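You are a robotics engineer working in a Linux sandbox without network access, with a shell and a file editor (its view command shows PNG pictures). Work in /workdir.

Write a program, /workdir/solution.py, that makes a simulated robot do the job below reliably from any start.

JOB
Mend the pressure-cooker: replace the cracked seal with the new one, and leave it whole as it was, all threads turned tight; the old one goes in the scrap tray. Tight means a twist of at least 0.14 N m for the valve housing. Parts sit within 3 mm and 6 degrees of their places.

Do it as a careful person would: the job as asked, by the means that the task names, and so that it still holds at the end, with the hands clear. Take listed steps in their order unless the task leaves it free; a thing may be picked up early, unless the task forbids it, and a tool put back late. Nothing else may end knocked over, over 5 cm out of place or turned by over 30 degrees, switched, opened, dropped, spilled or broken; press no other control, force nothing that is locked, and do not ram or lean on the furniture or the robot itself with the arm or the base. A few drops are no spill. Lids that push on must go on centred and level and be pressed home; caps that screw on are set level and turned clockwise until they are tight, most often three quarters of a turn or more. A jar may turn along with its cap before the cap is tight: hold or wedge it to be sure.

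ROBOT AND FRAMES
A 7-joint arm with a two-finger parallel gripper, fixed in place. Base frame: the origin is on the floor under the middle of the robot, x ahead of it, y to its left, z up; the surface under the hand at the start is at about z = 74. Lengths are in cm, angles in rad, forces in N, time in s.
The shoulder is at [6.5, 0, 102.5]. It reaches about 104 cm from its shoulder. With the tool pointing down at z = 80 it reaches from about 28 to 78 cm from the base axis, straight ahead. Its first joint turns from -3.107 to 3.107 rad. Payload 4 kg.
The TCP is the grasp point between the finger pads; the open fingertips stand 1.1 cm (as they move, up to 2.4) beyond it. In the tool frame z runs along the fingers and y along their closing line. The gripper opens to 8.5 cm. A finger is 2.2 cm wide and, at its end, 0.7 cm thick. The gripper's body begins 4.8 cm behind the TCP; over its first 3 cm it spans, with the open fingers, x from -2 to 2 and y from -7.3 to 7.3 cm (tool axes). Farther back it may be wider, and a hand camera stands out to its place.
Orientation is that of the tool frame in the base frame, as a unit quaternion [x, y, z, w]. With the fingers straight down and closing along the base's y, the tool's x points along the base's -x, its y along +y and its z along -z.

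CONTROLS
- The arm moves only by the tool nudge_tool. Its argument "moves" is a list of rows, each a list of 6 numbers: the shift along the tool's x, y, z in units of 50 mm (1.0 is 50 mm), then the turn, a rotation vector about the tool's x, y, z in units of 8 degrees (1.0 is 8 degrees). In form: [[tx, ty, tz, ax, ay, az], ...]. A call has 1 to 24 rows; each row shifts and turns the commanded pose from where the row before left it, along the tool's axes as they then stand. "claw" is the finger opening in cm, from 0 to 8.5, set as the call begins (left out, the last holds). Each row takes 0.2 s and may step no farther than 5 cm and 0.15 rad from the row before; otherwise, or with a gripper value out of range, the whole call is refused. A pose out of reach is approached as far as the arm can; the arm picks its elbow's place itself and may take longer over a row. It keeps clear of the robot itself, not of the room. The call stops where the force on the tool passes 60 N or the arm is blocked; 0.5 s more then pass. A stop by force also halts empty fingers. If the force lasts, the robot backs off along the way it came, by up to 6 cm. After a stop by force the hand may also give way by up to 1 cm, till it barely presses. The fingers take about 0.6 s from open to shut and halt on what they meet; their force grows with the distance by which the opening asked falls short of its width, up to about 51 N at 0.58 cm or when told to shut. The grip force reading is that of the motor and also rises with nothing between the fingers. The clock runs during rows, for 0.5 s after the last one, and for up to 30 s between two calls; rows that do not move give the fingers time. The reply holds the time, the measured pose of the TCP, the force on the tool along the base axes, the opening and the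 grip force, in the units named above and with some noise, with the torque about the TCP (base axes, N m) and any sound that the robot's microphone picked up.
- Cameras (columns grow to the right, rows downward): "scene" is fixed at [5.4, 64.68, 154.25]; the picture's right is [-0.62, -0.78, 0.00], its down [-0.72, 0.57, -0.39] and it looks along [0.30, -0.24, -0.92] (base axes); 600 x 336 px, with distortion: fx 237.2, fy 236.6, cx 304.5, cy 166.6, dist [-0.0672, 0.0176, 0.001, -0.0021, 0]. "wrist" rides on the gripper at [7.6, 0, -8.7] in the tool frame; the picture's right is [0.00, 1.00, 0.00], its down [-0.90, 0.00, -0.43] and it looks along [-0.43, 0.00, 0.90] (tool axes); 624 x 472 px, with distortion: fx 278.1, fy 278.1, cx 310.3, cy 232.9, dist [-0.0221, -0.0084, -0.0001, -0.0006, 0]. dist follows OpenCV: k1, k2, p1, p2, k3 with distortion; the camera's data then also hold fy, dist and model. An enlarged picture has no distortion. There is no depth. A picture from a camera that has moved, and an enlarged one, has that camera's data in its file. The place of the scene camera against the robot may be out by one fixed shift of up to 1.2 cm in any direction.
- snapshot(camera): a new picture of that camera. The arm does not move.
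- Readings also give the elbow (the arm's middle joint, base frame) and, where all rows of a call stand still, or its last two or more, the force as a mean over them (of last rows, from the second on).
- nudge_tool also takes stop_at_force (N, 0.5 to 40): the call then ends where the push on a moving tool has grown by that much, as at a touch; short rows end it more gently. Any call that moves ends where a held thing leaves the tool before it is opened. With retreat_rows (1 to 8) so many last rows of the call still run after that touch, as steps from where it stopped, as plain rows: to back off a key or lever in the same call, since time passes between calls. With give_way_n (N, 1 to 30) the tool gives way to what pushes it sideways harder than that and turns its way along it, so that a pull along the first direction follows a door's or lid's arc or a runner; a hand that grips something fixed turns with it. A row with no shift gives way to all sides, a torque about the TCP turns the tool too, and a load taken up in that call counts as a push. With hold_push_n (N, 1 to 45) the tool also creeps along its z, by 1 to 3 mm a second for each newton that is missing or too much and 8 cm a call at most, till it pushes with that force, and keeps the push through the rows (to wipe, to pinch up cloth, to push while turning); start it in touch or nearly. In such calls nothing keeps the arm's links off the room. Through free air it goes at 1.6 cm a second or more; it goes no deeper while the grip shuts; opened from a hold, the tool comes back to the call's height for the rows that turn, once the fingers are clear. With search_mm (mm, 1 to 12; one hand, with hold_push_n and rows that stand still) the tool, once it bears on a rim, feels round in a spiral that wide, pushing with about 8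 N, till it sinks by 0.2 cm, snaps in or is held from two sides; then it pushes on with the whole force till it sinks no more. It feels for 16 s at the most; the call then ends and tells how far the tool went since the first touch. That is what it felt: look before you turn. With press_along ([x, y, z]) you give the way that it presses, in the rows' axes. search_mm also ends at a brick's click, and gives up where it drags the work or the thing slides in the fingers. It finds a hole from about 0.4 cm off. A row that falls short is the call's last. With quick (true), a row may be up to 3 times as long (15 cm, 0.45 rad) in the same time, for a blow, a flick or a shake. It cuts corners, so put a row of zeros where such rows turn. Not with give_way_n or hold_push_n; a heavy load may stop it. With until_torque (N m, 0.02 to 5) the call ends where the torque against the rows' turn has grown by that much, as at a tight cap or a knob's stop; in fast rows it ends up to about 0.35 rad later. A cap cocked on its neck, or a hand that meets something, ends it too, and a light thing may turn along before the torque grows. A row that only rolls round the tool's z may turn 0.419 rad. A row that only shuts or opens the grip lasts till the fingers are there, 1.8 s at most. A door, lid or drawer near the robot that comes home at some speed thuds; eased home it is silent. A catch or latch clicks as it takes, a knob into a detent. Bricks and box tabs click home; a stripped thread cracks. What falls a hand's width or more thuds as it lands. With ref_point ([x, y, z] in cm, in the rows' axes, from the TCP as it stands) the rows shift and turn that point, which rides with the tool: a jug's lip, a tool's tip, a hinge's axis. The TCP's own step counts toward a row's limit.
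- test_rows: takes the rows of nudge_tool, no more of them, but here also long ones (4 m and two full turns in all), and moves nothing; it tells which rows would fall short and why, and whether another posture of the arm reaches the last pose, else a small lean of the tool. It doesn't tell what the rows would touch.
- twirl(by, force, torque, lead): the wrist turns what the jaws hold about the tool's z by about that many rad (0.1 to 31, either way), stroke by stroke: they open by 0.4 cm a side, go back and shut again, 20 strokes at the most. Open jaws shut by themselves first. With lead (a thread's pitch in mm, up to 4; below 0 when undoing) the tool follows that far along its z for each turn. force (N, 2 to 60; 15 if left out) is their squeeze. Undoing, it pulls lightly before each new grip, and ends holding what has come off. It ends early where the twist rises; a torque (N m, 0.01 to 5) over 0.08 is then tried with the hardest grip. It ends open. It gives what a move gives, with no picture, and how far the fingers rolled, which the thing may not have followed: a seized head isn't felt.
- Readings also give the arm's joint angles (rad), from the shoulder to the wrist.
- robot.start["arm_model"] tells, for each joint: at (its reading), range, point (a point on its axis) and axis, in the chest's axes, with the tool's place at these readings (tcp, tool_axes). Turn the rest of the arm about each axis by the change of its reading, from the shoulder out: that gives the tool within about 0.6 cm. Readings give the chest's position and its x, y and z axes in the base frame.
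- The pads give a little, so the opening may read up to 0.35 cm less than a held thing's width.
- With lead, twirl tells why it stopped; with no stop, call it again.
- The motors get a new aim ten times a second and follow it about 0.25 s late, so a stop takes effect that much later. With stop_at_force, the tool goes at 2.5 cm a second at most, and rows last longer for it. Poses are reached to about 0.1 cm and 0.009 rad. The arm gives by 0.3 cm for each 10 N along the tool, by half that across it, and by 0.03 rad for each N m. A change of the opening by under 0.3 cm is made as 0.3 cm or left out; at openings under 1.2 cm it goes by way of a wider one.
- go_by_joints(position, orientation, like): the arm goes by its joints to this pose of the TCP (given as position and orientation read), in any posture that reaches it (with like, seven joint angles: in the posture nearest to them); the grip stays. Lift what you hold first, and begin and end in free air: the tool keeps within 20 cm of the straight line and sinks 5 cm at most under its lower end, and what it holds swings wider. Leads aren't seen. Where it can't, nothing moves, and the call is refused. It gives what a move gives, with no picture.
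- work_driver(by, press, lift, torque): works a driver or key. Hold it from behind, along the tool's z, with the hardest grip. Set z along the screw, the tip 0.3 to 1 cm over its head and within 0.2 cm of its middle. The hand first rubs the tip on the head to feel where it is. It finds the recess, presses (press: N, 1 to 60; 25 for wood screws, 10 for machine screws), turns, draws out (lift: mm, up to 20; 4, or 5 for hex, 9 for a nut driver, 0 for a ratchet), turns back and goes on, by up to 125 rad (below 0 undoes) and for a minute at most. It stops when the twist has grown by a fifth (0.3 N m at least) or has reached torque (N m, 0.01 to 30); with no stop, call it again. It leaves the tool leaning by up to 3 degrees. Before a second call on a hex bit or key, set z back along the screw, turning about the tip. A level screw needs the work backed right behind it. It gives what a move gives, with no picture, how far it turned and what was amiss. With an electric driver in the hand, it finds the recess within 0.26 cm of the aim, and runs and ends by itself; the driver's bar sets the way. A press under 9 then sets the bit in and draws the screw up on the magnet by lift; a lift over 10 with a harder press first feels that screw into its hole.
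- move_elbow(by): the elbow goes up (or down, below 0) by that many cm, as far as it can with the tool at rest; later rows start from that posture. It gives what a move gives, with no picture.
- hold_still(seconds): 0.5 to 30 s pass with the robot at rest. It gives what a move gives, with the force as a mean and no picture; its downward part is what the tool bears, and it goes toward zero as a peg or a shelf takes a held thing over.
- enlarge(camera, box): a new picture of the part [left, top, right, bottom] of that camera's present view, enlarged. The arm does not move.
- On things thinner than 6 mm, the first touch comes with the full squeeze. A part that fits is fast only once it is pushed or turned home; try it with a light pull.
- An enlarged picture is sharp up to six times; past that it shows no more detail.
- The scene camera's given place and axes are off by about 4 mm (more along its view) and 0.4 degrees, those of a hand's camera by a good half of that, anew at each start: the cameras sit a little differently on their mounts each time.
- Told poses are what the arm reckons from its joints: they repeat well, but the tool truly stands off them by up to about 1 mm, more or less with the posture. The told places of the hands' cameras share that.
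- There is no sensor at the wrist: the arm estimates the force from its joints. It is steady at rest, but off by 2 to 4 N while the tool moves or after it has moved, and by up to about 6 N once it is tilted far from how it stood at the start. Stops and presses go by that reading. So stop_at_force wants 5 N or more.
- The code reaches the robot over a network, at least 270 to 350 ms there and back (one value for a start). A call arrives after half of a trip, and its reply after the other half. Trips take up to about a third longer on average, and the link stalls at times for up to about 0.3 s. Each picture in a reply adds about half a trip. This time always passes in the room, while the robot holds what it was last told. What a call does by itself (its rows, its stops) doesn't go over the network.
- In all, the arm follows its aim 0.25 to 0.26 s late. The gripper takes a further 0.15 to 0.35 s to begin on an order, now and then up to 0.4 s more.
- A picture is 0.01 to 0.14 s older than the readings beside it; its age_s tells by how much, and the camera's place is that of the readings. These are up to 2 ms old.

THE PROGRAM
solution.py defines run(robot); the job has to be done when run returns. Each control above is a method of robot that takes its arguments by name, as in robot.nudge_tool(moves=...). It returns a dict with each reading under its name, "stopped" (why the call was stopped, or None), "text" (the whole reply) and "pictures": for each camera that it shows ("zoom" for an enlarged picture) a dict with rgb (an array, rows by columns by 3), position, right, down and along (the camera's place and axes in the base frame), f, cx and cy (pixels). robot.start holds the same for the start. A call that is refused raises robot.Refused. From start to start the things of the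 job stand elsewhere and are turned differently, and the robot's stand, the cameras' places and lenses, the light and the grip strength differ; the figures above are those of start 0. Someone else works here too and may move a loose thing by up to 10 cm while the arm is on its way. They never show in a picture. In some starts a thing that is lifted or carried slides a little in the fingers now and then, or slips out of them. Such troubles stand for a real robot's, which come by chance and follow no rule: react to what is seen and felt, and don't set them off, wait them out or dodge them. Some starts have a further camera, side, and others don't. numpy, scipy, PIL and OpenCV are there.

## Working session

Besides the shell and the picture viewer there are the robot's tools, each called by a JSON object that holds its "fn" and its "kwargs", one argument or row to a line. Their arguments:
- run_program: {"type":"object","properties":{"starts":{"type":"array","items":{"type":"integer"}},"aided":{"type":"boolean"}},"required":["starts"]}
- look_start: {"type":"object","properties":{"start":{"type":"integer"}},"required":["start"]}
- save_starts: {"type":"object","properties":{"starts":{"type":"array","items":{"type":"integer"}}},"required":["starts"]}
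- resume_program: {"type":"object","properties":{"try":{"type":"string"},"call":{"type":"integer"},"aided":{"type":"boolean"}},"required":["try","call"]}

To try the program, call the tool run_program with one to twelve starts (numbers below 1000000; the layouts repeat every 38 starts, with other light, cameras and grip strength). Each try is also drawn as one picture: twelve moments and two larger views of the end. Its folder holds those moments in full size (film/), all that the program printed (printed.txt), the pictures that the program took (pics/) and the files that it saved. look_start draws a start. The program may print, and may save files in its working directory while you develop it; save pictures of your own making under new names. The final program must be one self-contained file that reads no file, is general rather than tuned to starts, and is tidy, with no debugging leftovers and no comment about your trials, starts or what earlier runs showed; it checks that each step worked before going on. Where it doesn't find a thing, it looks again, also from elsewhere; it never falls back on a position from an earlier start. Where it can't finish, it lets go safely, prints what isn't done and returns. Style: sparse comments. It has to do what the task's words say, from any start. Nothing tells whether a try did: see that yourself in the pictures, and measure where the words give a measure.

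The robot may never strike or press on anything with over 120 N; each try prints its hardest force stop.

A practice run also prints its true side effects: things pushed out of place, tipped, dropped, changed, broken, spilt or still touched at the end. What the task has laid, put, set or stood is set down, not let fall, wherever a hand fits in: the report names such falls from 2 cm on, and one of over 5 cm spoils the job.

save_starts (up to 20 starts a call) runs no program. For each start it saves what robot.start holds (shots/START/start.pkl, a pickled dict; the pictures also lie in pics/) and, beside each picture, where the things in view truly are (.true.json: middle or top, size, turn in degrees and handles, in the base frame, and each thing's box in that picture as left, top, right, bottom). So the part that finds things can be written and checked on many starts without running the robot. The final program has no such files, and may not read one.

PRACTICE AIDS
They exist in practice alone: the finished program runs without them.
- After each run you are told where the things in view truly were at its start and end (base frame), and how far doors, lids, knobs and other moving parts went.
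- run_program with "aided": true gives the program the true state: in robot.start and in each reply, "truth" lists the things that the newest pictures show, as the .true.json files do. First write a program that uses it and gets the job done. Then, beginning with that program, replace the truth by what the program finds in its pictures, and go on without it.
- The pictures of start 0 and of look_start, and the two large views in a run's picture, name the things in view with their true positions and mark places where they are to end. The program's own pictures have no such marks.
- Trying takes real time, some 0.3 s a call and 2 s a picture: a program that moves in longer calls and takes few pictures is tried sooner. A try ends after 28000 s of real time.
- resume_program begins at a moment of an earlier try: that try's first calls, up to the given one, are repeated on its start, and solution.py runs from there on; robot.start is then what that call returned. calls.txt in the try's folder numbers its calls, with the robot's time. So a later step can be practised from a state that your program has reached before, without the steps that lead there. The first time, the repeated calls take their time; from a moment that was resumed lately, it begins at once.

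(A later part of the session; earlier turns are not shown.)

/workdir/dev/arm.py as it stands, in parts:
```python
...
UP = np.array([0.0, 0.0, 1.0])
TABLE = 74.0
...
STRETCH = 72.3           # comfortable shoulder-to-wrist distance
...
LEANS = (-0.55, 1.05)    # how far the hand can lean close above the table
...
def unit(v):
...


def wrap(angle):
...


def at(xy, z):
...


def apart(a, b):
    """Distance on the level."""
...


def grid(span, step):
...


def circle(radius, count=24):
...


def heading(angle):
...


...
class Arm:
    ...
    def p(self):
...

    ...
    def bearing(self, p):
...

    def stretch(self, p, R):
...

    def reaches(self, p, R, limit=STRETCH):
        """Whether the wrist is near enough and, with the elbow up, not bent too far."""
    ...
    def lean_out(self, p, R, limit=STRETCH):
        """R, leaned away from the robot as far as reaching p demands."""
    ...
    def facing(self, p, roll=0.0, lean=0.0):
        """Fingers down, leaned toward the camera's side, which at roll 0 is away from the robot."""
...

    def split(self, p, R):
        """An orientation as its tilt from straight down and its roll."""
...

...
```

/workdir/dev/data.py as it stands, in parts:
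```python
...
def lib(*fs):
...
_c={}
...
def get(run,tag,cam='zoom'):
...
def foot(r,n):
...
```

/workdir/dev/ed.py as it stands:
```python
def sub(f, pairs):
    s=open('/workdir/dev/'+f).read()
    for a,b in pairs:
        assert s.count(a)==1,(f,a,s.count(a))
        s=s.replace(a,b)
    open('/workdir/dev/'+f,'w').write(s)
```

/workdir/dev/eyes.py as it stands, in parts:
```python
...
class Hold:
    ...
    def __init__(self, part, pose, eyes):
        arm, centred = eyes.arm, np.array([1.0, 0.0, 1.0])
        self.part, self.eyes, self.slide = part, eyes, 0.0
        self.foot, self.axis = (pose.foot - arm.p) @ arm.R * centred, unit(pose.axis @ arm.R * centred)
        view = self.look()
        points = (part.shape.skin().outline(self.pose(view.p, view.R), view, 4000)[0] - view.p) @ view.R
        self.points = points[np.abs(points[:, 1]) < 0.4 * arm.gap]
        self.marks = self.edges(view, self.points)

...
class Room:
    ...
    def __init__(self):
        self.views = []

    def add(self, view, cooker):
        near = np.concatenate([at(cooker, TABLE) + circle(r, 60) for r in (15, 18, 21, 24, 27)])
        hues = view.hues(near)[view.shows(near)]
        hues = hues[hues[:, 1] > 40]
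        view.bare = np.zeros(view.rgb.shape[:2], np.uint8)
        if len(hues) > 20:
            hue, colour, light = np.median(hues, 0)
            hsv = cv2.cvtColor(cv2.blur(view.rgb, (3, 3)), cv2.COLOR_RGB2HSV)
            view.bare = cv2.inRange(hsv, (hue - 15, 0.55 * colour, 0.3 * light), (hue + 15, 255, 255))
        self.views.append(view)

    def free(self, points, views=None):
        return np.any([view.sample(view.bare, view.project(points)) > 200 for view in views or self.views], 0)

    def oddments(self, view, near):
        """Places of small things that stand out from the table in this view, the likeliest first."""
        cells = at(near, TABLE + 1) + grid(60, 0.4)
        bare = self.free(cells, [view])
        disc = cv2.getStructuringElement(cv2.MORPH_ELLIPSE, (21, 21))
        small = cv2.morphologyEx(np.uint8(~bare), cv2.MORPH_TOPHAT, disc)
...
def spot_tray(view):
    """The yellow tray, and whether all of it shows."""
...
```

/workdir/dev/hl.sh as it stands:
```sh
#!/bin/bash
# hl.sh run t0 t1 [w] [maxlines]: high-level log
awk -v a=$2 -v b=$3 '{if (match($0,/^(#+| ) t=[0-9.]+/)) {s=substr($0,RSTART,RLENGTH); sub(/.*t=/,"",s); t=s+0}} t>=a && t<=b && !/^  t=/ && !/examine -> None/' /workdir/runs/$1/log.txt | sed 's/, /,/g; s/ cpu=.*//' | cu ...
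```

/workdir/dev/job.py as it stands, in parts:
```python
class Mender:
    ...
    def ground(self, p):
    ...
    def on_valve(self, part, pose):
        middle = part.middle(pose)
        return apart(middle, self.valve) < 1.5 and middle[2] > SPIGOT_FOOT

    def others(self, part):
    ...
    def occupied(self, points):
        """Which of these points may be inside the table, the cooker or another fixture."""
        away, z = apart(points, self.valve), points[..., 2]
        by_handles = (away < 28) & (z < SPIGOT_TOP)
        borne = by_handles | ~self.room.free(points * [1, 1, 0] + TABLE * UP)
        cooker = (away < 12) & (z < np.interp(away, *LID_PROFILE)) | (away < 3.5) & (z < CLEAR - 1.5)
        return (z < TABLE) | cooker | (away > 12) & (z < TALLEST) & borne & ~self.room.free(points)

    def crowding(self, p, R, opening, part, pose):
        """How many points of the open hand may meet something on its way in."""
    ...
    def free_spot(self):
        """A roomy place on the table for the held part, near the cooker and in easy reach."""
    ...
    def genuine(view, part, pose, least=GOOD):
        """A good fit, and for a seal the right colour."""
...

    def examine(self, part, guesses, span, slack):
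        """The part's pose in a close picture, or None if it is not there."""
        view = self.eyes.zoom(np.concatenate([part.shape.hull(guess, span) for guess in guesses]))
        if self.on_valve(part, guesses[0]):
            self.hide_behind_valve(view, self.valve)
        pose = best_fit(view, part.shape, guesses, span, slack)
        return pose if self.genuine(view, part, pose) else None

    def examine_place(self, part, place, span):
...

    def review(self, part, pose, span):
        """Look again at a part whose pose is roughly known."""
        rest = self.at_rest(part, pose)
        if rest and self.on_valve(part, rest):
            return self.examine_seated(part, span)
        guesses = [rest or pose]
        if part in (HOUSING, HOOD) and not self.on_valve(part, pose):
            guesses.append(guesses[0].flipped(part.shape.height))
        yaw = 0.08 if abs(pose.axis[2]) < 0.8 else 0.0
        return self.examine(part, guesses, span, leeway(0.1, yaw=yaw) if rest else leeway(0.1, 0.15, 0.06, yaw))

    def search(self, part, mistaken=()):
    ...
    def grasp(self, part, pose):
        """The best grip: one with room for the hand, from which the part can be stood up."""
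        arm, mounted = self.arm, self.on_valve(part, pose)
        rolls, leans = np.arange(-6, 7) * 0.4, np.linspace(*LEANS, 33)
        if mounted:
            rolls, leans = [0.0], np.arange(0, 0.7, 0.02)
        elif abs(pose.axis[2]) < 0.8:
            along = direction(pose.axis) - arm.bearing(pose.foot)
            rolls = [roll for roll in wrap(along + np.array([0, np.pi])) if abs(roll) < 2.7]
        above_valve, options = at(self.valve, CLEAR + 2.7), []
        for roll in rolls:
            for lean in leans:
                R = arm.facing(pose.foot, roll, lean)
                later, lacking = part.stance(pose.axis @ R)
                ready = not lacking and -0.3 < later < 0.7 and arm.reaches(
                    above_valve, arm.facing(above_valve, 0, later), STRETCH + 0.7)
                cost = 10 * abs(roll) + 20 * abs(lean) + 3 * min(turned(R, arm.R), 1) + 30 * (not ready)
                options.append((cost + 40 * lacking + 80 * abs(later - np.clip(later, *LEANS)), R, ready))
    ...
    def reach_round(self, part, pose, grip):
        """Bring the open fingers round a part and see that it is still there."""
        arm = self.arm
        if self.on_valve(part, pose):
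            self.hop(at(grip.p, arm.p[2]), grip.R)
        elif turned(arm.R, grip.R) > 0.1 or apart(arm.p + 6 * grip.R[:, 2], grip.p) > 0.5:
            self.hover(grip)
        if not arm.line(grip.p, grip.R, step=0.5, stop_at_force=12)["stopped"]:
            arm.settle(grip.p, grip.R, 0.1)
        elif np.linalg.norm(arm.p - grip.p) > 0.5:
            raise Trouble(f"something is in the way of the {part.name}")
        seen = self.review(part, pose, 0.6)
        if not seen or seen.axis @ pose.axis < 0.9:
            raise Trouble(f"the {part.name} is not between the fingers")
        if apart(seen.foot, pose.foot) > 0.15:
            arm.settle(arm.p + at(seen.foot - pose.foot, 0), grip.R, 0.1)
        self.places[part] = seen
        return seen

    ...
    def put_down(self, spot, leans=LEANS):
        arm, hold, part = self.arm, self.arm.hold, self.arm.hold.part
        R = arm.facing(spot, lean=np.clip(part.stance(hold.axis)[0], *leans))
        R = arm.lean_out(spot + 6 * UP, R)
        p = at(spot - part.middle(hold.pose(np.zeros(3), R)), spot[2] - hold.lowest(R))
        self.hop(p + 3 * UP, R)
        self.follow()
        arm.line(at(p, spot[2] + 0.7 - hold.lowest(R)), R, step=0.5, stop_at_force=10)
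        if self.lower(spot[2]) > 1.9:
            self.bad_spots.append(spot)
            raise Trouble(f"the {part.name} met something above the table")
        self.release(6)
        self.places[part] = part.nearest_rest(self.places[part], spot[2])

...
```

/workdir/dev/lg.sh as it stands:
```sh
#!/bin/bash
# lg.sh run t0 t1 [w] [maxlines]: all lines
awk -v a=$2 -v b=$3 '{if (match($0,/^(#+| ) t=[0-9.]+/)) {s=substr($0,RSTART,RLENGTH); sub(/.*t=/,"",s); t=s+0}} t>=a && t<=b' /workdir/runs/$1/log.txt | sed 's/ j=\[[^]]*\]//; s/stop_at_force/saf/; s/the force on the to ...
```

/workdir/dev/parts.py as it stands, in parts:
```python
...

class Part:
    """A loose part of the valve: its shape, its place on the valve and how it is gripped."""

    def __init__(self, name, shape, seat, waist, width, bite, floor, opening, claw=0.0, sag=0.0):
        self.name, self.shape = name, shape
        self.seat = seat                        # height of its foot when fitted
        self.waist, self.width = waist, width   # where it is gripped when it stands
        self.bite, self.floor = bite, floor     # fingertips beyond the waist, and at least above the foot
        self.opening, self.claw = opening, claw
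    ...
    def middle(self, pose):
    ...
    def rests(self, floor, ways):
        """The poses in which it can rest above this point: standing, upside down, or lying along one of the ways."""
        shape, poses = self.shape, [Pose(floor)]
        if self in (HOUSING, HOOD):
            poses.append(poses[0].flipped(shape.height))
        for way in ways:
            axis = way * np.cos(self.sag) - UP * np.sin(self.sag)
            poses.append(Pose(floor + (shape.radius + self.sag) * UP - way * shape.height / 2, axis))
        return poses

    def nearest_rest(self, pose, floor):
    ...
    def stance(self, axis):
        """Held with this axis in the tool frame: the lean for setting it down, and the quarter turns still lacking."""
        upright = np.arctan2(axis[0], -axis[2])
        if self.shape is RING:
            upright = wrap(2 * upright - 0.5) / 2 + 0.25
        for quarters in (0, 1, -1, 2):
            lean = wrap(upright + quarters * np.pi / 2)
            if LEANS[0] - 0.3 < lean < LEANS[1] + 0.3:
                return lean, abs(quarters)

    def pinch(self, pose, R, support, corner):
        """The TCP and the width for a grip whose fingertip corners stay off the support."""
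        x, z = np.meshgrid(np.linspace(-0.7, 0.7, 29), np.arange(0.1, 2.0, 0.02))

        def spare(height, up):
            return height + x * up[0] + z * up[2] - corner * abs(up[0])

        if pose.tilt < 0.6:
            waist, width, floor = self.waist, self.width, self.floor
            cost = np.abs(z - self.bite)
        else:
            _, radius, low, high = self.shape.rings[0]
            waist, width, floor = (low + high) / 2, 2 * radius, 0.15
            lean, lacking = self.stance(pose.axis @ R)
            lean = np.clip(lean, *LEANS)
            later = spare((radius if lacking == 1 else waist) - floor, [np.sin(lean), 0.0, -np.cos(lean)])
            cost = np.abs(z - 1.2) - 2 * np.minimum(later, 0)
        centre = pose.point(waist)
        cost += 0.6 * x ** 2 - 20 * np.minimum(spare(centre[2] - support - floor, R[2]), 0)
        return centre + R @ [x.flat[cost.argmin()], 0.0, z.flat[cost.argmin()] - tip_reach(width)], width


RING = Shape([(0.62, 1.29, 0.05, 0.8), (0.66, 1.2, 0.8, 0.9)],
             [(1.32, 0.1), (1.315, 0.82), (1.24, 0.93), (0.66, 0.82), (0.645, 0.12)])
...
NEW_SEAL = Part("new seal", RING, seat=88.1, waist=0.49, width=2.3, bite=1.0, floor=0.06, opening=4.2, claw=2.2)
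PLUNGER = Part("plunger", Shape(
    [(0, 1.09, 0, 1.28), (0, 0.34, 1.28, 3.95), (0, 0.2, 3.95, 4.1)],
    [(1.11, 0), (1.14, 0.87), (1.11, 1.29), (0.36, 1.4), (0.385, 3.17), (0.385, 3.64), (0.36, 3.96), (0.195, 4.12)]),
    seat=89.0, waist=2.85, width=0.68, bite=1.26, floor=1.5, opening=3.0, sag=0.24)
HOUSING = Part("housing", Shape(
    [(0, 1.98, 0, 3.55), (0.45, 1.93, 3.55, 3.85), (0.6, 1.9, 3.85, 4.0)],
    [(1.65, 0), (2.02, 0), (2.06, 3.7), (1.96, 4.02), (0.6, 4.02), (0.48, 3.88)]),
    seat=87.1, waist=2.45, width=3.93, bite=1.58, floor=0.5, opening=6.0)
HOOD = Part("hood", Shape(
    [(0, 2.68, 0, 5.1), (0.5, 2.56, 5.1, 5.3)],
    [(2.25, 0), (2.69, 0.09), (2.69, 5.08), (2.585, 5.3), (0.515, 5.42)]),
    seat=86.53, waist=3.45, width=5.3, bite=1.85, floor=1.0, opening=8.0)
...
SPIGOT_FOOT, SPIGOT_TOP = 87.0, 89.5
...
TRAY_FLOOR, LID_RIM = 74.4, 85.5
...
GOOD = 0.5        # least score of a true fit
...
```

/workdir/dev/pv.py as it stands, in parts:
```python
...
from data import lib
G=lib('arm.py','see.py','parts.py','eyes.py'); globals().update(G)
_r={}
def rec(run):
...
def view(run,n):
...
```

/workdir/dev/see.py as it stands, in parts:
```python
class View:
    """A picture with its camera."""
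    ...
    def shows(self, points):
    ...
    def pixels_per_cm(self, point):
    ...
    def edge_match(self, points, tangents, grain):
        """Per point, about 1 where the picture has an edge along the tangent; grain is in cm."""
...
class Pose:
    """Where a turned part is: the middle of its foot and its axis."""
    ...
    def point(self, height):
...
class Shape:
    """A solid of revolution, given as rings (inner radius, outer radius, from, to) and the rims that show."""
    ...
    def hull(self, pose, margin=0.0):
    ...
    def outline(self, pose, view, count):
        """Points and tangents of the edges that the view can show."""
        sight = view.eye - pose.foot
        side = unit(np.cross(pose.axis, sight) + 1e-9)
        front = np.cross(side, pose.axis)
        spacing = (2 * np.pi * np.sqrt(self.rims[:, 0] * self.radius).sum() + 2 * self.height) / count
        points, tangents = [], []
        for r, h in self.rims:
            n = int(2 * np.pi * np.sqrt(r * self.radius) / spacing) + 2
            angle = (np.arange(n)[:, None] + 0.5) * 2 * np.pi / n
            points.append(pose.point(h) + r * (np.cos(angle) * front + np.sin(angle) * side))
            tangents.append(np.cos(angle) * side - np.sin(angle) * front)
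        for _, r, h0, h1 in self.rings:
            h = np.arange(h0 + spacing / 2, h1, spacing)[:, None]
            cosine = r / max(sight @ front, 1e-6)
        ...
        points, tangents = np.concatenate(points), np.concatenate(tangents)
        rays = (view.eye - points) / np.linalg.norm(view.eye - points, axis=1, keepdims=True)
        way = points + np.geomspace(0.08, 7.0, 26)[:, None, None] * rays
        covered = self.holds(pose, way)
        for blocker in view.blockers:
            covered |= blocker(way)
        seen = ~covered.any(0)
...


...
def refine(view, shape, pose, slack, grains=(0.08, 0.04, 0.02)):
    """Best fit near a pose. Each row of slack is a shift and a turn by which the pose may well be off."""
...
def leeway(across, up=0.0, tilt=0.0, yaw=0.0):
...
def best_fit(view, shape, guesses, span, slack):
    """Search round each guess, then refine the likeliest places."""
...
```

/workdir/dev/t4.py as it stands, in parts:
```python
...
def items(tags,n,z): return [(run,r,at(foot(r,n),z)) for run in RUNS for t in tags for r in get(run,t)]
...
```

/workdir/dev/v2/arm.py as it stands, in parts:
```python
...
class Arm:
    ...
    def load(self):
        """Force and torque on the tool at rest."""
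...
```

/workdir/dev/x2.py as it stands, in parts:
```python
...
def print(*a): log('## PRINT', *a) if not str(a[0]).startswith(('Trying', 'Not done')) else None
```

View /workdir/dev/m.png

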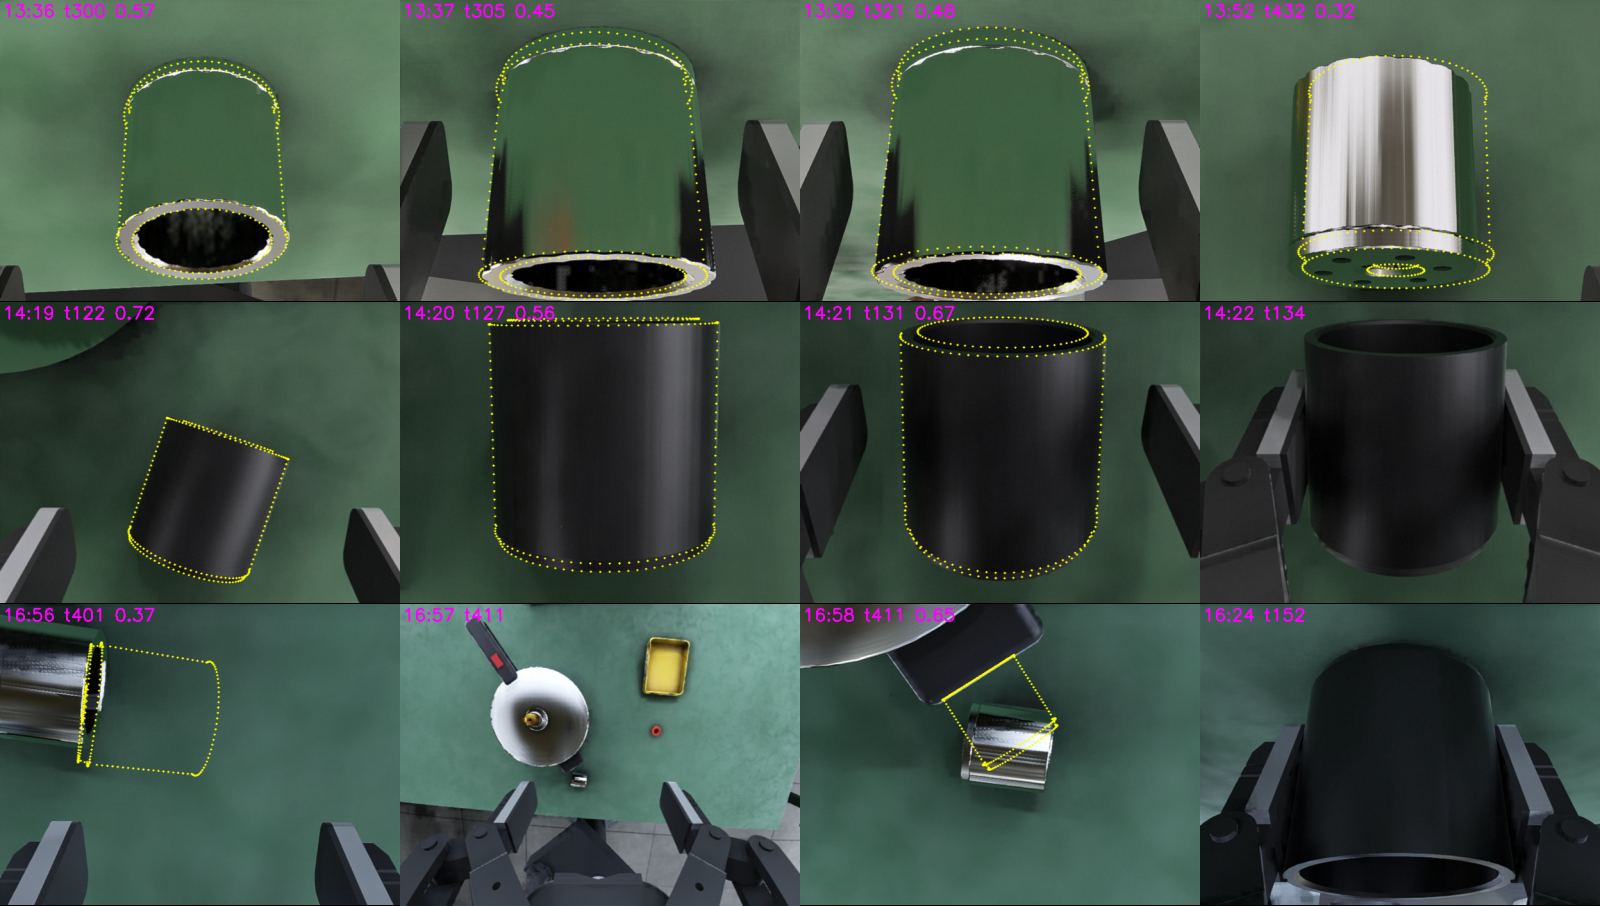

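```bash
cd /workdir/dev; python3 - <<'E'
from ed import sub
sub('see.py',[("""        rays = (view.eye - points) / np.linalg.norm(view.eye - points, axis=1, keepdims=True)
        way =""","""        rays = (view.eye - points) / np.linalg.norm(view.eye - points, axis=1, keepdims=True)
        run = np.cumsum(np.linalg.norm(np.cross(tangents, rays), axis=1))
        even = np.diff(np.round(run), prepend=0) > 0    # foreshortened edges get fewer points
        points, tangents, rays = points[even], tangents[even], rays[even]
        way =""")])
sub('parts.py',[("sag=0.24","sag=0.274")])
E
cat > b1.py <<'E'
# collect odd-attitude pictures with near-true poses
import pickle, numpy as np, sys
from pv import *
from multiprocessing import Pool
NM={'steam hood':HOOD,'valve housing':HOUSING,'valve plunger':PLUNGER,'new seal':NEW_SEAL}
def job(a):
    run,n,k=a; v=view(run,n); part=NM[k]; t=v.truth[k]; c=np.array(t['centre'])
    if not v.shows(part.shape.hull(Pose(c-UP*2))).mean()>0.7 or v.pixels_per_cm(c)<18: return None
    g=[x for x in part.rests(at(c,74),circle(1.0,24)) if abs(np.degrees(x.tilt)-t['tilt'])<8]
    if not g or abs(part.middle(g[0])[2]-c[2])>0.25: return None
    f=best_fit(v,part.shape,g,0.2,leeway(0.08,yaw=0.08 if len(g)>1 else 0))
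    return (run,n,k,t['tilt'],f.foot,f.axis,f.score,part.middle(f)-c,v.pixels_per_cm(c))
if __name__=='__main__':
    J=[]
    for s in range(12,18):
        run=f'027_start{s}'; R=rec(run); cnt={}
        for n,r in enumerate(R):
            for k in NM:
                t=r['truth'].get(k)
                if t and t.get('tilt',0)>60 and abs(t['t']-r['t'])<6 and r['fits'] and abs(r['fits'][0][0][:,1].max()-NM[k].shape.radius)<1e-6 and n+1<len(R):
                    key=(k,round(t['tilt']/20),tuple(np.round(r['p']/3)),tuple(np.round(t['centre'])))
                    if key not in cnt: cnt[key]=1; J.append((run,n,k))
    with Pool(8) as p: O=[o for o in p.map(job,J) if o]
    pickle.dump(O,open('odd.pkl','wb'))
    for k in NM:
        for lo,hi in ((60,130),(170,181)):
            S=[o for o in O if o[2]==k and lo<o[3]<hi]
            if S: print(k,lo,len(S),'score',np.round(np.percentile([o[6] for o in S],[0,10,50,90]),2),'err',np.round(np.percentile([np.hypot(*o[7][:2]) for o in S],[50,90,100]),2),'z',np.round(np.mean([o[7][2] for o in S]),2))
E
nproc; time python3 b1.py
```

```text
2
steam hood 60 20 score [0.41 0.53 0.66 0.75] err [0.12 0.17 0.18] z -0.02
valve housing 60 30 score [0.4  0.48 0.58 0.68] err [0.11 0.25 0.3 ] z -0.02
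valve housing 170 8 score [0.49 0.56 0.64 0.67] err [0.26 0.32 0.32] z 0.0
valve plunger 60 37 score [0.15 0.49 0.57 0.67] err [0.15 0.27 0.37] z -0.09
real	0m32.501s
user	0m57.518s
sys	0m0.714s
```

```bash
cd /workdir/dev; cat > b2.py <<'E'
import pickle, numpy as np, sys
from pv import *
from multiprocessing import Pool
O=pickle.load(open('odd.pkl','rb'))
NM={'steam hood':HOOD,'valve housing':HOUSING,'valve plunger':PLUNGER}
def go(k):
    part=NM[k]; S=[o for o in O if o[2]==k and o[6]>0.4 and o[8]>35]
    S=sorted(S,key=lambda o:-o[3])[:26]
    V=[view(o[0],o[1]) for o in S]; P=[Pose(o[4],o[5]) for o in S]
    rims=part.shape.rims.copy()
    if part is PLUNGER: rims=np.r_[[(0.75,0)],rims]
    out=[]
    for it in range(3):
        sh=Shape(part.shape.rings,rims)
        P=[refine(v,sh,p,leeway(0.05,0.04,0,0.03),(0.04,0.02)) for v,p in zip(V,P)]
        out.append(f'{k} n={len(S)} mean {np.mean([p.score for p in P]):.3f} err {np.mean([np.hypot(*(part.middle(p)-v.truth[k]["centre"])[:2]) for v,p in zip(V,P)]):.2f} dz {np.mean([p.foot[2]-o[4][2] for p,o in zip(P,S)]):.2f}')
        res=[]
        for i,(r,h) in enumerate(rims):
            dr=np.arange(-0.25,0.26,0.0125) if i==0 else np.arange(-0.08,0.081,0.01); dh=np.arange(-0.12,0.121,0.02)
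            tot=np.zeros((len(dr),len(dh))); N=0
            for v,p in zip(V,P):
                pts,tg=Shape(part.shape.rings,[(r,h)]).outline(p,v,150)
                on=(np.abs((pts-p.foot)@p.axis-h)<1e-6)&(np.abs(tg@p.axis)<1e-6); pts,tg=pts[on],tg[on]
                if len(pts)<5: continue
                rad=(pts-p.point(h))/r
                q=pts+dr[:,None,None,None]*rad+dh[None,:,None,None]*p.axis
                tot+=v.edge_match(q,tg,0.02).sum(-1); N+=len(pts)
            a,b=np.unravel_index(tot.argmax(),tot.shape); res.append(f'({r+dr[a]:.2f},{h+dh[b]:.2f}):{tot.max()/max(N,1):.2f}/{tot[len(dr)//2,len(dh)//2]/max(N,1):.2f}')
            rims[i]=(r+dr[a],h+dh[b])
        if it==2 or it==0: out.append('  '+' '.join(res))
    return '\n'.join(out)
if __name__=='__main__':
    with Pool(2) as p: print('\n'.join(p.map(go,NM)))
E
time python3 b2.py
```

```text
steam hood n=19 mean 0.720 err 0.11 dz 0.03
  (2.45,0.08):0.69/0.48 (2.70,0.11):0.73/0.73 (2.70,5.06):0.61/0.60 (2.58,5.30):0.84/0.84 (0.52,5.42):0.56/0.55
steam hood n=19 mean 0.821 err 0.11 dz 0.03
steam hood n=19 mean 0.728 err 0.12 dz 0.03
  (2.45,0.08):0.56/0.41 (2.70,0.11):0.80/0.80 (2.70,5.06):0.61/0.61 (2.58,5.30):0.86/0.86 (0.52,5.42):0.56/0.56
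valve housing n=26 mean 0.637 err 0.15 dz 0.02
  (1.52,0.10):0.70/0.68 (2.01,0.00):0.72/0.70 (2.01,3.66):0.40/0.30 (1.97,4.02):0.71/0.67 (0.60,4.02):0.77/0.77 (0.48,3.88):0.87/0.87
valve housing n=26 mean 0.721 err 0.11 dz 0.04
valve housing n=26 mean 0.681 err 0.10 dz 0.05
  (1.51,0.10):0.67/0.29 (1.99,0.00):0.74/0.73 (2.00,3.66):0.49/0.49 (1.97,4.02):0.79/0.79 (0.60,4.02):0.75/0.75 (0.48,3.88):0.86/0.86
valve plunger n=13 mean 0.605 err 0.11 dz 0.03
  (1.00,0.00):0.82/0.69 (1.12,0.00):0.89/0.88 (1.11,0.85):0.42/0.35 (1.11,1.29):0.79/0.79 (0.35,1.38):0.30/0.30 (0.35,3.15):0.46/0.34 (0.33,3.60):0.44/0.26 (0.35,3.98):0.55/0.45 (0.18,4.12):0.54/0.53
valve plunger n=13 mean 0.676 err 0.10 dz 0.04
valve plunger n=13 mean 0.683 err 0.09 dz 0.04
  (1.10,-0.02):0.91/0.86 (1.10,-0.02):0.90/0.88 (1.11,0.85):0.43/0.43 (1.11,1.29):0.81/0.81 (0.34,1.38):0.30/0.30 (0.34,3.15):0.56/0.56 (0.33,3.60):0.56/0.56 (0.34,3.98):0.52/0.52 (0.18,4.12):0.56/0.56
real	0m5.605s
user	0m9.011s
sys	0m0.327s
```

```bash
cd /workdir/dev; cat > b3.py <<'E'
import pickle, numpy as np, sys, glob
from pv import *
from multiprocessing import Pool
NM={'valve housing':(HOUSING,[[(1.51,0.1),(2.02,0),(2.06,3.7),(1.96,4.02),(0.6,4.02),(0.48,3.88)],[(1.51,0.1),(2.0,0),(2.02,3.68),(1.965,4.02),(0.6,4.02),(0.48,3.88)]]),
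'valve plunger':(PLUNGER,[PLUNGER.shape.rims,[(1.11,0),(1.12,0.86),(1.11,1.29),(0.35,1.39),(0.36,3.16),(0.355,3.62),(0.35,3.97),(0.19,4.12)]])}
def go(k):
    part,alts=NM[k]; res=[]
    for d in sorted(glob.glob('/workdir/runs/024_start*')):
        run=d.split('/')[-1]
        for n,r in enumerate(rec(run)):
            t=r['truth'].get(k)
            if t and t['tilt']<3 and t['centre'][2]<77 and r['fits'] and abs(r['fits'][0][0][:,1].max()-part.shape.radius)<1e-6 and r['fits'][0][4]>0.45 and r['fits'][0][3][2]>0.9:
                v=view(run,n); row=[]
                for rims in alts:
                    f=refine(v,Shape(part.shape.rings,rims),Pose(at(r['fits'][0][2],74)),leeway(0.1))
                    row+=[f.score,np.hypot(*(f.foot-t['centre'])[:2])]
                res.append(row)
    res=np.array(res); return f'{k} n={len(res)} mean {np.round(res.mean(0),3)} min {np.round(res.min(0),2)} max {np.round(res.max(0),2)}'
if __name__=='__main__':
    with Pool(2) as p: print('\n'.join(p.map(go,NM)))
E
python3 b3.py; ./hl.sh 027_start14 120 215 140 46 | grep -v 'follow\|survey'
```

```text
valve housing n=30 mean [0.765 0.119 0.765 0.119] min [0.7  0.01 0.7  0.01] max [0.82 0.27 0.83 0.26]
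valve plunger n=32 mean [0.886 0.087 0.86  0.085] min [0.83 0.03 0.8  0.03] max [0.96 0.16 0.93 0.16]
   fit pic18 n=2 span=1.5 Pose([37.41,41.49,79.3] tilt 180 s=0.18) d=[-1.16,-1.04,5.3]
   fit pic19 n=22 span=2.5 Pose([39.9,42.55,76.54] tilt 89 s=0.72) d=[1.33,0.02,2.54]
#   examine -> Pose([39.9,42.55,76.54] tilt 89 s=0.72) err=[0.1,-0.02,-0.1] ttilt=90
#   grasp ->  [37.58,41.0,77.44] roll=-0.33 lean=0.30 w=5.4 ready=0 crowded=0
   fit pic20 n=2 span=1.5 Pose([39.94,42.55,76.68] tilt 90 s=0.56) d=[0.04,-0.0,0.0]
#   examine -> Pose([39.94,42.55,76.68] tilt 90 s=0.56) err=[0.14,-0.03,-0.02] ttilt=90
#   find -> Pose([39.94,42.55,76.68] tilt 90 s=0.56) 
# t=126.8 take hood Pose([39.94,42.55,76.68] tilt 90 s=0.56)
#   grasp ->  [37.63,41.0,77.44] roll=-0.32 lean=0.30 w=5.4 ready=0 crowded=0
   fit pic21 n=2 span=0.6 Pose([39.95,42.55,76.68] tilt 90 s=0.67) d=[0.01,0.0,0.0]
#   examine -> Pose([39.95,42.55,76.68] tilt 90 s=0.67) err=[0.14,-0.01,-0.02] ttilt=90
#   free_spot -> [43.03,38.58,74.0] 
# t=135.5 put_down [43.03,38.58,74.0]
# t=145.1 lower 74.00
#   lower -> 0.00 
# t=150.8 find hood
#   grasp ->  [43.09,38.56,77.46] roll=-0.00 lean=0.20 w=5.4 ready=0 crowded=0
   fit pic26 n=2 span=1.5 Pose([44.64,40.81,76.68] tilt 90 s=0.63) d=[-0.32,0.3,0.0]
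#   examine -> Pose([44.64,40.81,76.68] tilt 90 s=0.63) err=[0.09,0.02,-0.02] ttilt=90
#   find -> Pose([44.64,40.81,76.68] tilt 90 s=0.63) 
# t=153.4 take hood Pose([44.64,40.81,76.68] tilt 90 s=0.63)
#   grasp ->  [42.77,38.9,77.46] roll=-0.02 lean=0.15 w=5.4 ready=0 crowded=0
   fit pic27 n=2 span=0.6 Pose([44.52,40.68,76.68] tilt 90 s=0.63) d=[-0.12,-0.13,0.0]
#   examine -> Pose([44.52,40.68,76.68] tilt 90 s=0.63) err=[-0.03,-0.12,-0.02] ttilt=90
#   free_spot -> [43.03,38.58,74.0] 
# t=165.5 put_down [43.03,38.58,74.0]
# t=169.5 lower 74.00
#   lower -> 0.02 
# t=175.0 find hood
#   grasp ->  [43.03,38.57,77.46] roll=-0.00 lean=0.15 w=5.4 ready=0 crowded=0
   fit pic32 n=2 span=1.5 Pose([45.02,40.61,76.68] tilt 90 s=0.70) d=[0.14,0.11,0.0]
#   examine -> Pose([45.02,40.61,76.68] tilt 90 s=0.70) err=[0.08,0.1,-0.02] ttilt=90
#   find -> Pose([45.02,40.61,76.68] tilt 90 s=0.70) 
# t=177.6 take hood Pose([45.02,40.61,76.68] tilt 90 s=0.70)
#   grasp ->  [43.14,38.66,77.46] roll=-0.00 lean=0.20 w=5.4 ready=0 crowded=0
   fit pic33 n=2 span=0.6 Pose([44.85,40.46,76.68] tilt 90 s=0.62) d=[-0.17,-0.15,0.0]
#   examine -> Pose([44.85,40.46,76.68] tilt 90 s=0.62) err=[-0.08,-0.05,-0.02] ttilt=90
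#   free_spot -> [43.03,38.58,74.0] 
# t=187.4 put_down [43.03,38.58,74.0]
```

```bash
cd /workdir/dev; python3 - <<'E'
from ed import sub
sub('parts.py',[("[(1.65, 0), (2.02, 0), (2.06, 3.7), (1.96, 4.02)","[(1.51, 0.1), (2.0, 0), (2.02, 3.68), (1.965, 4.02)"),("(2.25, 0), (2.69, 0.09)","(2.45, 0.08), (2.69, 0.1)"),
("[(1.11, 0), (1.14, 0.87), (1.11, 1.29), (0.36, 1.4), (0.385, 3.17), (0.385, 3.64), (0.36, 3.96), (0.195, 4.12)]","[(1.11, 0), (1.12, 0.86), (1.11, 1.29), (0.35, 1.39), (0.36, 3.16), (0.355, 3.62), (0.35, 3.97), (0.19, 4.12)]")])
E
./hl.sh 027_start13 850 945 130 60 | grep -v 'survey\|fit pic\|back_off\|clear_away\|find'; ./lg.sh 027_start13 884 892 150 12; echo; ./lg.sh 027_start14 1005 1017 150 12;  grep -m3 -A2 'search -> ' ../runs/027_start14/log.txt | tail -3 | cut -c1-150
```

```text
# t=854.2 search plunger [[34.88,35.28,74.84],[21.54,60.82,87.08]]
#   examine -> Pose([36.88,38.36,73.9] tilt 11 s=0.54) err=[1.79,3.43,1.01] ttilt=106
#   examine -> Pose([22.34,58.54,90.03] tilt 16 s=0.58) err=[-12.28,22.95,17.11] ttilt=106
#   search -> Pose([22.34,58.54,90.03] tilt 16 s=0.58) 
#   examine -> Pose([22.33,59.69,90.12] tilt 20 s=0.64) err=[-12.52,25.04,17.14] ttilt=106
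#   grasp ->  [22.68,60.6,93.95] roll=0.00 lean=0.00 w=0.7 ready=1 crowded=1
#   examine -> Pose([22.37,59.84,90.44] tilt 19 s=0.64) err=[-12.46,25.17,17.47] ttilt=106
# t=883.1 take plunger Pose([22.37,59.84,90.44] tilt 19 s=0.64)
#   grasp ->  [22.75,60.72,94.28] roll=0.00 lean=0.00 w=0.7 ready=1 crowded=1
#   examine -> Pose([22.45,59.97,90.05] tilt 27 s=0.54) err=[-12.34,25.56,16.97] ttilt=106
## t=891.2 TROUBLE in take: the fingers missed the plunger
#   grasp ->  [22.88,61.21,93.73] roll=0.80 lean=0.00 w=0.7 ready=1 crowded=1
# t=899.5 search plunger []
#   examine -> Pose([36.59,37.91,73.78] tilt 14 s=0.51) err=[1.36,3.09,0.87] ttilt=106
#   examine -> Pose([22.42,58.68,90.41] tilt 18 s=0.57) err=[-12.22,22.94,17.46] ttilt=106
#   search -> Pose([22.42,58.68,90.41] tilt 18 s=0.57) 
#   examine -> Pose([22.32,59.7,90.14] tilt 20 s=0.66) err=[-12.53,25.05,17.17] ttilt=106
#   grasp ->  [22.67,60.6,93.98] roll=0.80 lean=0.00 w=0.7 ready=1 crowded=1
#   examine -> Pose([21.75,59.72,90.41] tilt 19 s=0.61) err=[-13.52,25.07,17.45] ttilt=106
# t=929.0 take plunger Pose([21.75,59.72,90.41] tilt 19 s=0.61)
#   grasp ->  [21.27,60.31,94.19] roll=-0.41 lean=0.35 w=0.7 ready=1 crowded=1
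#   examine -> Pose([22.45,59.38,90.27] tilt 14 s=0.55) err=[-12.62,24.57,17.36] ttilt=106
## t=943.4 TROUBLE in take: the fingers missed the plunger
  t=887.2 nudge12 {'saf': 12} p=[22.79,60.71,94.26] F=[0.4,0.7,0.0] Tz=0.05 gap=3.03 g=0.0  
   fit pic201 n=1 span=0.6 Pose([22.45,59.97,90.05] tilt 27 s=0.54) d=[0.08,0.13,-0.39]
#   examine -> Pose([22.45,59.97,90.05] tilt 27 s=0.54) err=[-12.34,25.56,16.97] ttilt=106
  t=889.6 nudge1 {'claw': 0.0} p=[22.79,60.73,94.33] F=[0.3,0.6,0.0] Tz=0.05 gap=0.0 g=30.4  
  t=891.2 nudge1 {'claw': 3.03} p=[22.8,60.73,94.33] F=[0.4,0.6,0.0] Tz=0.06 gap=3.0 g=0.0  
## t=891.2 TROUBLE in take: the fingers missed the plunger
# t=891.2 back_off

  t=1011.4 nudge19 {'claw': 6.0} p=[33.42,48.01,97.41] F=[0.1,0.8,-1.1] Tz=0.22 gap=6.01 g=0.1  
  t=1016.9 nudge6 {'claw': 6.0,'saf': 12} p=[33.45,47.9,87.68] F=[-1.5,-0.2,-0.1] Tz=-0.08 gap=6.01 g=0.0 stopped in row 5: F
## t=1016.9 TROUBLE in find: the arm did not arrive: stopped in row 5: F
# t=1016.9 back_off
#   search -> Pose([58.66, 16.62, 75.24] tilt 104 s=0.56) 
#   grasp ->  [60.04, 14.86, 76.76] roll=-1.17 lean=-0.55 w=2.2 ready=0 crowded=0
  t=1261.4 nudge15 {'claw': 3.78} p=[61.96, 12.42, 97.42] F=[-1.0, 1.5, -0.9] Tz=0.06 gap=3.77 g=0.0 j=[0.05, 0.96, 0.2, 0.69, -0.58, 1.86, -0.88]  
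```

```bash
cd /workdir/dev; python3 - <<'E'
from ed import sub
sub('eyes.py',[("""        self.views = []

""","""        self.views = []
        self.table = np.zeros((221, 221), np.uint8)

"""),
("""        self.views.append(view)
""","""        self.views.append(view)
        bare = ndimage.binary_opening(self.free(TABLE * UP + grid(110, 1.0)), iterations=2)
        if bare.any():
            cv2.fillConvexPoly(self.table, cv2.convexHull(cv2.findNonZero(np.uint8(bare))), 1)

    def covered(self, points):
        \"\"\"Whether something hides the table under these points.\"\"\"
        x, y = np.moveaxis(np.clip(points[..., :2] + 110.5, 0, 220).astype(int), -1, 0)
        return (self.table[x, y] > 0) & ~self.free(points * [1, 1, 0] + TABLE * UP)
"""),
("""        arm, centred = eyes.arm, np.array([1.0, 0.0, 1.0])
        self.part, self.eyes, self.slide = part, eyes, 0.0
        self.foot, self.axis = (pose.foot - arm.p) @ arm.R * centred, unit(pose.axis @ arm.R * centred)
""","""        arm = eyes.arm
        self.part, self.eyes, self.slide = part, eyes, 0.0
        self.endwise = endwise(pose.axis @ arm.R)
        self.axis = unit(pose.axis @ arm.R * ([0, 1, 0] if self.endwise else [1, 0, 1]))
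        self.foot = (part.middle(pose) - arm.p) @ arm.R * [1, 0, 1] - self.axis * part.shape.height / 2
""")])
sub('parts.py',[("""class Part:""",'''def endwise(axis):
    """Whether a part with this axis in the tool frame is gripped by its ends."""
    return abs(axis[1]) > 0.7


class Part:'''),
("""        upright = np.arctan2(axis[0], -axis[2])
""","""        if endwise(axis):
            return 0.0, 2
        upright = np.arctan2(axis[0], -axis[2])
"""),
("""            cost = np.abs(z - self.bite)
        else:
""","""            cost = np.abs(z - self.bite)
        elif endwise(pose.axis @ R):
            waist, width, floor = self.shape.height / 2, self.shape.height, 0.15
            cost = np.abs(z - max(2.6 - self.shape.radius, 0.3))
        else:
"""),
("""Pose(floor + (shape.radius + self.sag) * UP""","""Pose(floor + (shape.radius + 1.13 * self.sag) * UP""")])
sub('job.py',[("""        by_handles = (away < 28) & (z < SPIGOT_TOP)
        borne = by_handles | ~self.room.free(points * [1, 1, 0] + TABLE * UP)
""","""        by_handles = (away < 28) & (z > LID_RIM - 4) & (z < SPIGOT_TOP)
        borne = by_handles | self.room.covered(points)
"""),
("""        return apart(middle, self.valve) < 1.5 and middle[2] > SPIGOT_FOOT
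""","""        return apart(middle, self.valve) < 0.3 + 0.55 * part.shape.radius and middle[2] > SPIGOT_FOOT
"""),
("""    def examine(self, part, guesses, span, slack):""","""    def examine(self, part, guesses, span, slack, least=GOOD):"""),
("""        return pose if self.genuine(view, part, pose) else None
""","""        afloat = part.shape.hull(pose)[:, 2].min() - self.ground(part.middle(pose))[2]
        borne = self.on_valve(part, pose) or abs(afloat) < 1.2
        return pose if borne and self.genuine(view, part, pose, least) else None
"""),
("""    def review(self, part, pose, span):""","""    def review(self, part, pose, span, least=GOOD):"""),
("""        return self.examine(part, guesses, span, leeway(0.1, yaw=yaw) if rest else leeway(0.1, 0.15, 0.06, yaw))
""","""        slack = leeway(0.1, yaw=yaw) if rest else leeway(0.1, 0.15, 0.06, yaw)
        return self.examine(part, guesses, span, slack, least)
"""),
("""        seen = self.review(part, pose, 0.6)
""","""        seen = self.review(part, pose, 0.6, GOOD - 0.12)
"""),
("""            rolls = [roll for roll in wrap(along + np.array([0, np.pi])) if abs(roll) < 2.7]
""","""            rolls = [roll for roll in wrap(along + np.arange(4) * np.pi / 2) if abs(roll) < 2.7]
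"""),
("""        R = arm.facing(spot, lean=np.clip(part.stance(hold.axis)[0], *leans))
""","""        R = arm.facing(spot, hold.endwise * np.pi / 2, np.clip(part.stance(hold.axis)[0], *leans))
""")])
E
cat > pl.py <<'E'
# offline planner check: ideal physics, count steps till a part stands ready
import pickle, sys, numpy as np, types
from data import lib
G=lib('arm.py','see.py','parts.py','eyes.py','job.py'); globals().update(G)
import pv
def fake(run):
    s=int(run.split('start')[1])%38
    st=pickle.load(open(f'/workdir/shots/{s}/start.pkl','rb'))
    m=Mender(types.SimpleNamespace(start=st))
    R=pv.rec(run); T=R[3]['truth']
    m.valve=at(T['steam hood']['centre'],0)
    def V(n):
        r=R[n]; return View(dict(r['pic'],rgb=cv2.imdecode(r['pic']['rgb'],1)[:,:,::-1]))
    v=V(0); m.tray=spot_tray(v)[0]; m.room.add(v,m.valve)
    for k,p in st['pictures'].items():
        if k!='wrist': m.room.add(View(p),m.valve)
    m.stack=[]; m.places[NEW_SEAL]=Pose(at(T['new seal']['centre'],74))
    return m
def sim(m,part,pose):
    arm=m.arm; out=[]
    for i in range(6):
        try: g=m.grasp(part,pose)
        except Trouble as e: return out+['X']
        if pose.tilt<0.1 and g.ready and i: return out
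        axis=pose.axis@g.R; e=endwise(axis); axis=unit(axis*([0,1,0] if e else [1,0,1]))
        out.append(('e' if e else 's')+'%.1f'%np.arcsin(g.R[2,0])+('C%d'%m.crowding(g.p,g.R,g.opening,part,pose) if g.crowded else ''))
        arm.hold=types.SimpleNamespace(part=part,axis=axis); spot=m.free_spot()
        R=arm.lean_out(spot+6*UP,arm.facing(spot,e*np.pi/2,np.clip(part.stance(axis)[0],*LEANS)))
        a=R@axis
        if part.shape is RING and a[2]<0: a=-a
        pose=part.nearest_rest(Pose(spot-a*part.shape.height/2,a),74)
    return out+['LOOP']
if __name__=='__main__':
    rng=np.random.default_rng(1)
    for run in sys.argv[2:]:
        m=fake(run); res=[]
        for k in range(int(sys.argv[1])):
            part=[HOOD,HOUSING,PLUNGER][k%3]
            while True:
                p=at(m.valve,74)+rng.uniform(10.3+part.shape.radius,22)*heading(rng.uniform(0,6.3))
                if m.room.free(p[None])[0]: break
            rs=part.rests(p,[heading(rng.uniform(0,6.3))]); pose=rs[-1] if rng.random()<0.7 else rs[rng.integers(len(rs))]
            res.append(f"{part.name[2]}{apart(p,m.valve):.0f}/{apart(p,m.arm.shoulder):.0f}:"+','.join(sim(m,part,pose)))
        print(run[9:],' '.join(res))
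E
time python3 pl.py 9 027_start{12,13,14,15,16,17} 024_start{5,21,27}
```

```text
12 o18/68:s0.1 u16/56:s-0.1,s0.0,s0.0,s0.0,s0.0,s0.0,LOOP u12/54:e0.8C3,s0.0,s0.0,s0.0,s0.0,s0.0,LOOP o20/82:e0.3C1,s0.0,s0.0,s0.0,s0.0,s0.0,LOOP u16/81:s0.3C1 u14/63:s0.0 o18/81:s0.3C9,s-0.5 u17/81:s0.3C3,s-0.5,s-0.5 u21/79:s0.4C4,s0.0,s0.0,s0.0,s0.0,s0.0,LOOP
13 o14/49:e0.2C4,s-0.5 u15/53:e0.6C1,s1.1 u19/80:s0.4C2,s0.0,s0.0,s0.0,s0.0,s0.0,LOOP o20/81:s0.4C5,s1.1 u13/55:s1.1C1,s1.1 u19/50:s0.7,s-0.5 o19/47:s-0.5 u17/57:s0.3C3,s1.1 u21/48:s1.1
14 o15/57:s0.2 u20/88:e0.6C18,s1.1 u19/87:e0.5C18,s1.1 o15/70:e-0.1C1,s0.1,s0.1,s0.1,s0.1,s0.1,LOOP u16/53:s1.0C2 u21/48:s0.0C5,s1.1 o18/86:e0.5C21,s0.1,s0.1,s0.1,s0.1,s0.1,LOOP u15/81:s0.3C15 u15/70:e0.0,s1.1
15 o18/59:s1.1 u17/70:e0.0,s-0.4 u14/73:s0.0C5,s0.0,s0.0,s0.0,s0.0,s0.0,LOOP o22/50:s-0.6 u21/43:s-0.1C1,s1.1 u17/80:s0.4C14,s0.0,s0.0,s0.0,s0.0,s0.0,LOOP o20/78:s0.5C1,s1.1 u16/75:s0.2C6,s1.1 u19/83:e0.3C5,s0.0,s0.0,s0.0,s0.0,s0.0,LOOP
16 o21/66:s0.0,s1.0 u19/50:s-0.6C1 u21/80:e0.4C16,s-0.5 o16/43:e0.2,s1.0 u17/69:s0.2C1,s1.0 u19/59:s0.0 o13/68:e0.1C8,s-0.5 u21/41:s-0.6 u15/46:e0.4,s-0.5
17 o16/58:s0.7,s-0.5 u18/67:e0.5,s-0.5 u21/46:s0.2,s0.0,s0.0,s0.0,s0.0,s0.0,LOOP o20/80:s-0.6C8,s-0.5 u20/51:s1.1 u13/50:s1.1C1 o22/85:s1.1C29 u19/78:s0.2C12,s-0.5 u17/60:s0.0,s0.0,s0.0,s0.0,s0.0,s0.0,LOOP
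5 o20/45:s1.1 u13/73:e0.1C8,s-0.5 u14/78:s0.2C14,s-0.5 o20/46:s1.1 u16/49:s0.2,s-0.5 u14/69:s0.8C1 o16/74:s1.1C7 u13/69:e-0.1C5,s-0.5 u13/70:s0.0C9
21 o14/67:e0.3,s1.0 u13/67:s0.9C2,s-0.3 u18/78:s0.3 o21/46:s0.2,s1.0 u13/76:e0.2C13,s-0.3 u21/81:s0.4,s0.0,s0.0,s0.0,s0.0,s0.0,LOOP o14/80:s1.0C14 u17/72:s0.0 u20/82:e0.3C3,s0.0,s0.0,s0.0,s0.0,s0.0,LOOPTraceback (most recent call last):
  File "/workdir/dev/pl.py", line 36, in <module>
    m=fake(run); res=[]
  File "/workdir/dev/pl.py", line 10, in fake
    R=pv.rec(run); T=R[3]['truth']
  File "/workdir/dev/pv.py", line 8, in rec
    if run not in _r: _r[run]=pickle.load(open(f'/workdir/runs/{run}/rec.pkl','rb'))
                                          ~~~~^^^^^^^^^^^^^^^^^^^^^^^^^^^^^^^^^^^^^
FileNotFoundError: [Errno 2] No such file or directory: '/workdir/runs/024_start27/rec.pkl'

real	0m7.113s
user	0m6.246s
sys	0m0.292s
```

```bash
cd /workdir/dev; cat > t30.py <<'E'
from pl import *
for run,part in (('027_start12',HOUSING),('027_start14',HOOD),('027_start15',PLUNGER),('027_start17',PLUNGER),('024_start21',PLUNGER)):
    m=fake(run); arm=m.arm
    for sg in (1,-1):
        arm.hold=types.SimpleNamespace(part=part,axis=np.array([sg,0,0.])); spot=m.free_spot()
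        pose=part.rests(spot,[sg*heading(arm.bearing(spot))])[-1]
        o=[]
        for lean in ((-0.55,-0.4,-0.3) if sg>0 else (1.05,0.9,0.8)):
            R=arm.facing(pose.foot,0,lean); p,w=part.pinch(pose,R,74,1.1)
            o.append(f'{lean}: st={np.round(part.stance(pose.axis@R),2)} r={int(arm.reaches(p,R))}{int(arm.reaches(p-6*R[:,2],R,STRETCH+.7))} s={arm.stretch(p,R):.0f} c={m.crowding(p,R,w+1.6,part,pose)}')
        print(run[9:],part.name[:3],sg,np.round(spot[:2]),round(apart(spot,arm.shoulder),1),' | '.join(o))
E
python3 t30.py
```

```text
12 hou 1 [49. 31.] 53.3 -0.55: st=[1.02 0.  ] r=10 s=70 c=1 | -0.4: st=[1.17 0.  ] r=11 s=66 c=0 | -0.3: st=[1.27 0.  ] r=11 s=63 c=0
12 hou -1 [49. 31.] 53.3 1.05: st=[-0.52  0.  ] r=11 s=28 c=12 | 0.9: st=[-0.67  0.  ] r=11 s=29 c=8 | 0.8: st=[-0.77  0.  ] r=11 s=31 c=4
14 hoo 1 [43. 39.] 53.5 -0.55: st=[1.02 0.  ] r=10 s=70 c=11 | -0.4: st=[1.17 0.  ] r=11 s=66 c=6 | -0.3: st=[1.27 0.  ] r=11 s=63 c=4
14 hoo -1 [43. 39.] 53.5 1.05: st=[-0.52  0.  ] r=11 s=28 c=0 | 0.9: st=[-0.67  0.  ] r=11 s=29 c=2 | 0.8: st=[-0.77  0.  ] r=11 s=31 c=4
15 plu 1 [49. 32.] 53.7 -0.55: st=[1.29 0.  ] r=10 s=70 c=1 | -0.4: st=[-0.13  1.  ] r=11 s=65 c=0 | -0.3: st=[-0.03  1.  ] r=11 s=62 c=0
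15 plu -1 [49. 32.] 53.7 1.05: st=[-0.79  0.  ] r=11 s=28 c=0 | 0.9: st=[0.63 1.  ] r=11 s=31 c=2 | 0.8: st=[0.53 1.  ] r=11 s=32 c=0
17 plu 1 [57. 15.] 53.6 -0.55: st=[1.29 0.  ] r=10 s=70 c=0 | -0.4: st=[-0.13  1.  ] r=11 s=65 c=0 | -0.3: st=[-0.03  1.  ] r=11 s=62 c=0
17 plu -1 [57. 15.] 53.6 1.05: st=[-0.79  0.  ] r=11 s=28 c=1 | 0.9: st=[0.63 1.  ] r=11 s=31 c=1 | 0.8: st=[0.53 1.  ] r=11 s=32 c=0
21 plu 1 [36. 44.] 53.0 -0.55: st=[1.29 0.  ] r=10 s=69 c=2 | -0.4: st=[-0.13  1.  ] r=11 s=64 c=1 | -0.3: st=[-0.03  1.  ] r=11 s=61 c=0
21 plu -1 [36. 44.] 53.0 1.05: st=[-0.79  0.  ] r=11 s=28 c=1 | 0.9: st=[0.63 1.  ] r=11 s=30 c=0 | 0.8: st=[0.53 1.  ] r=11 s=32 c=0
```

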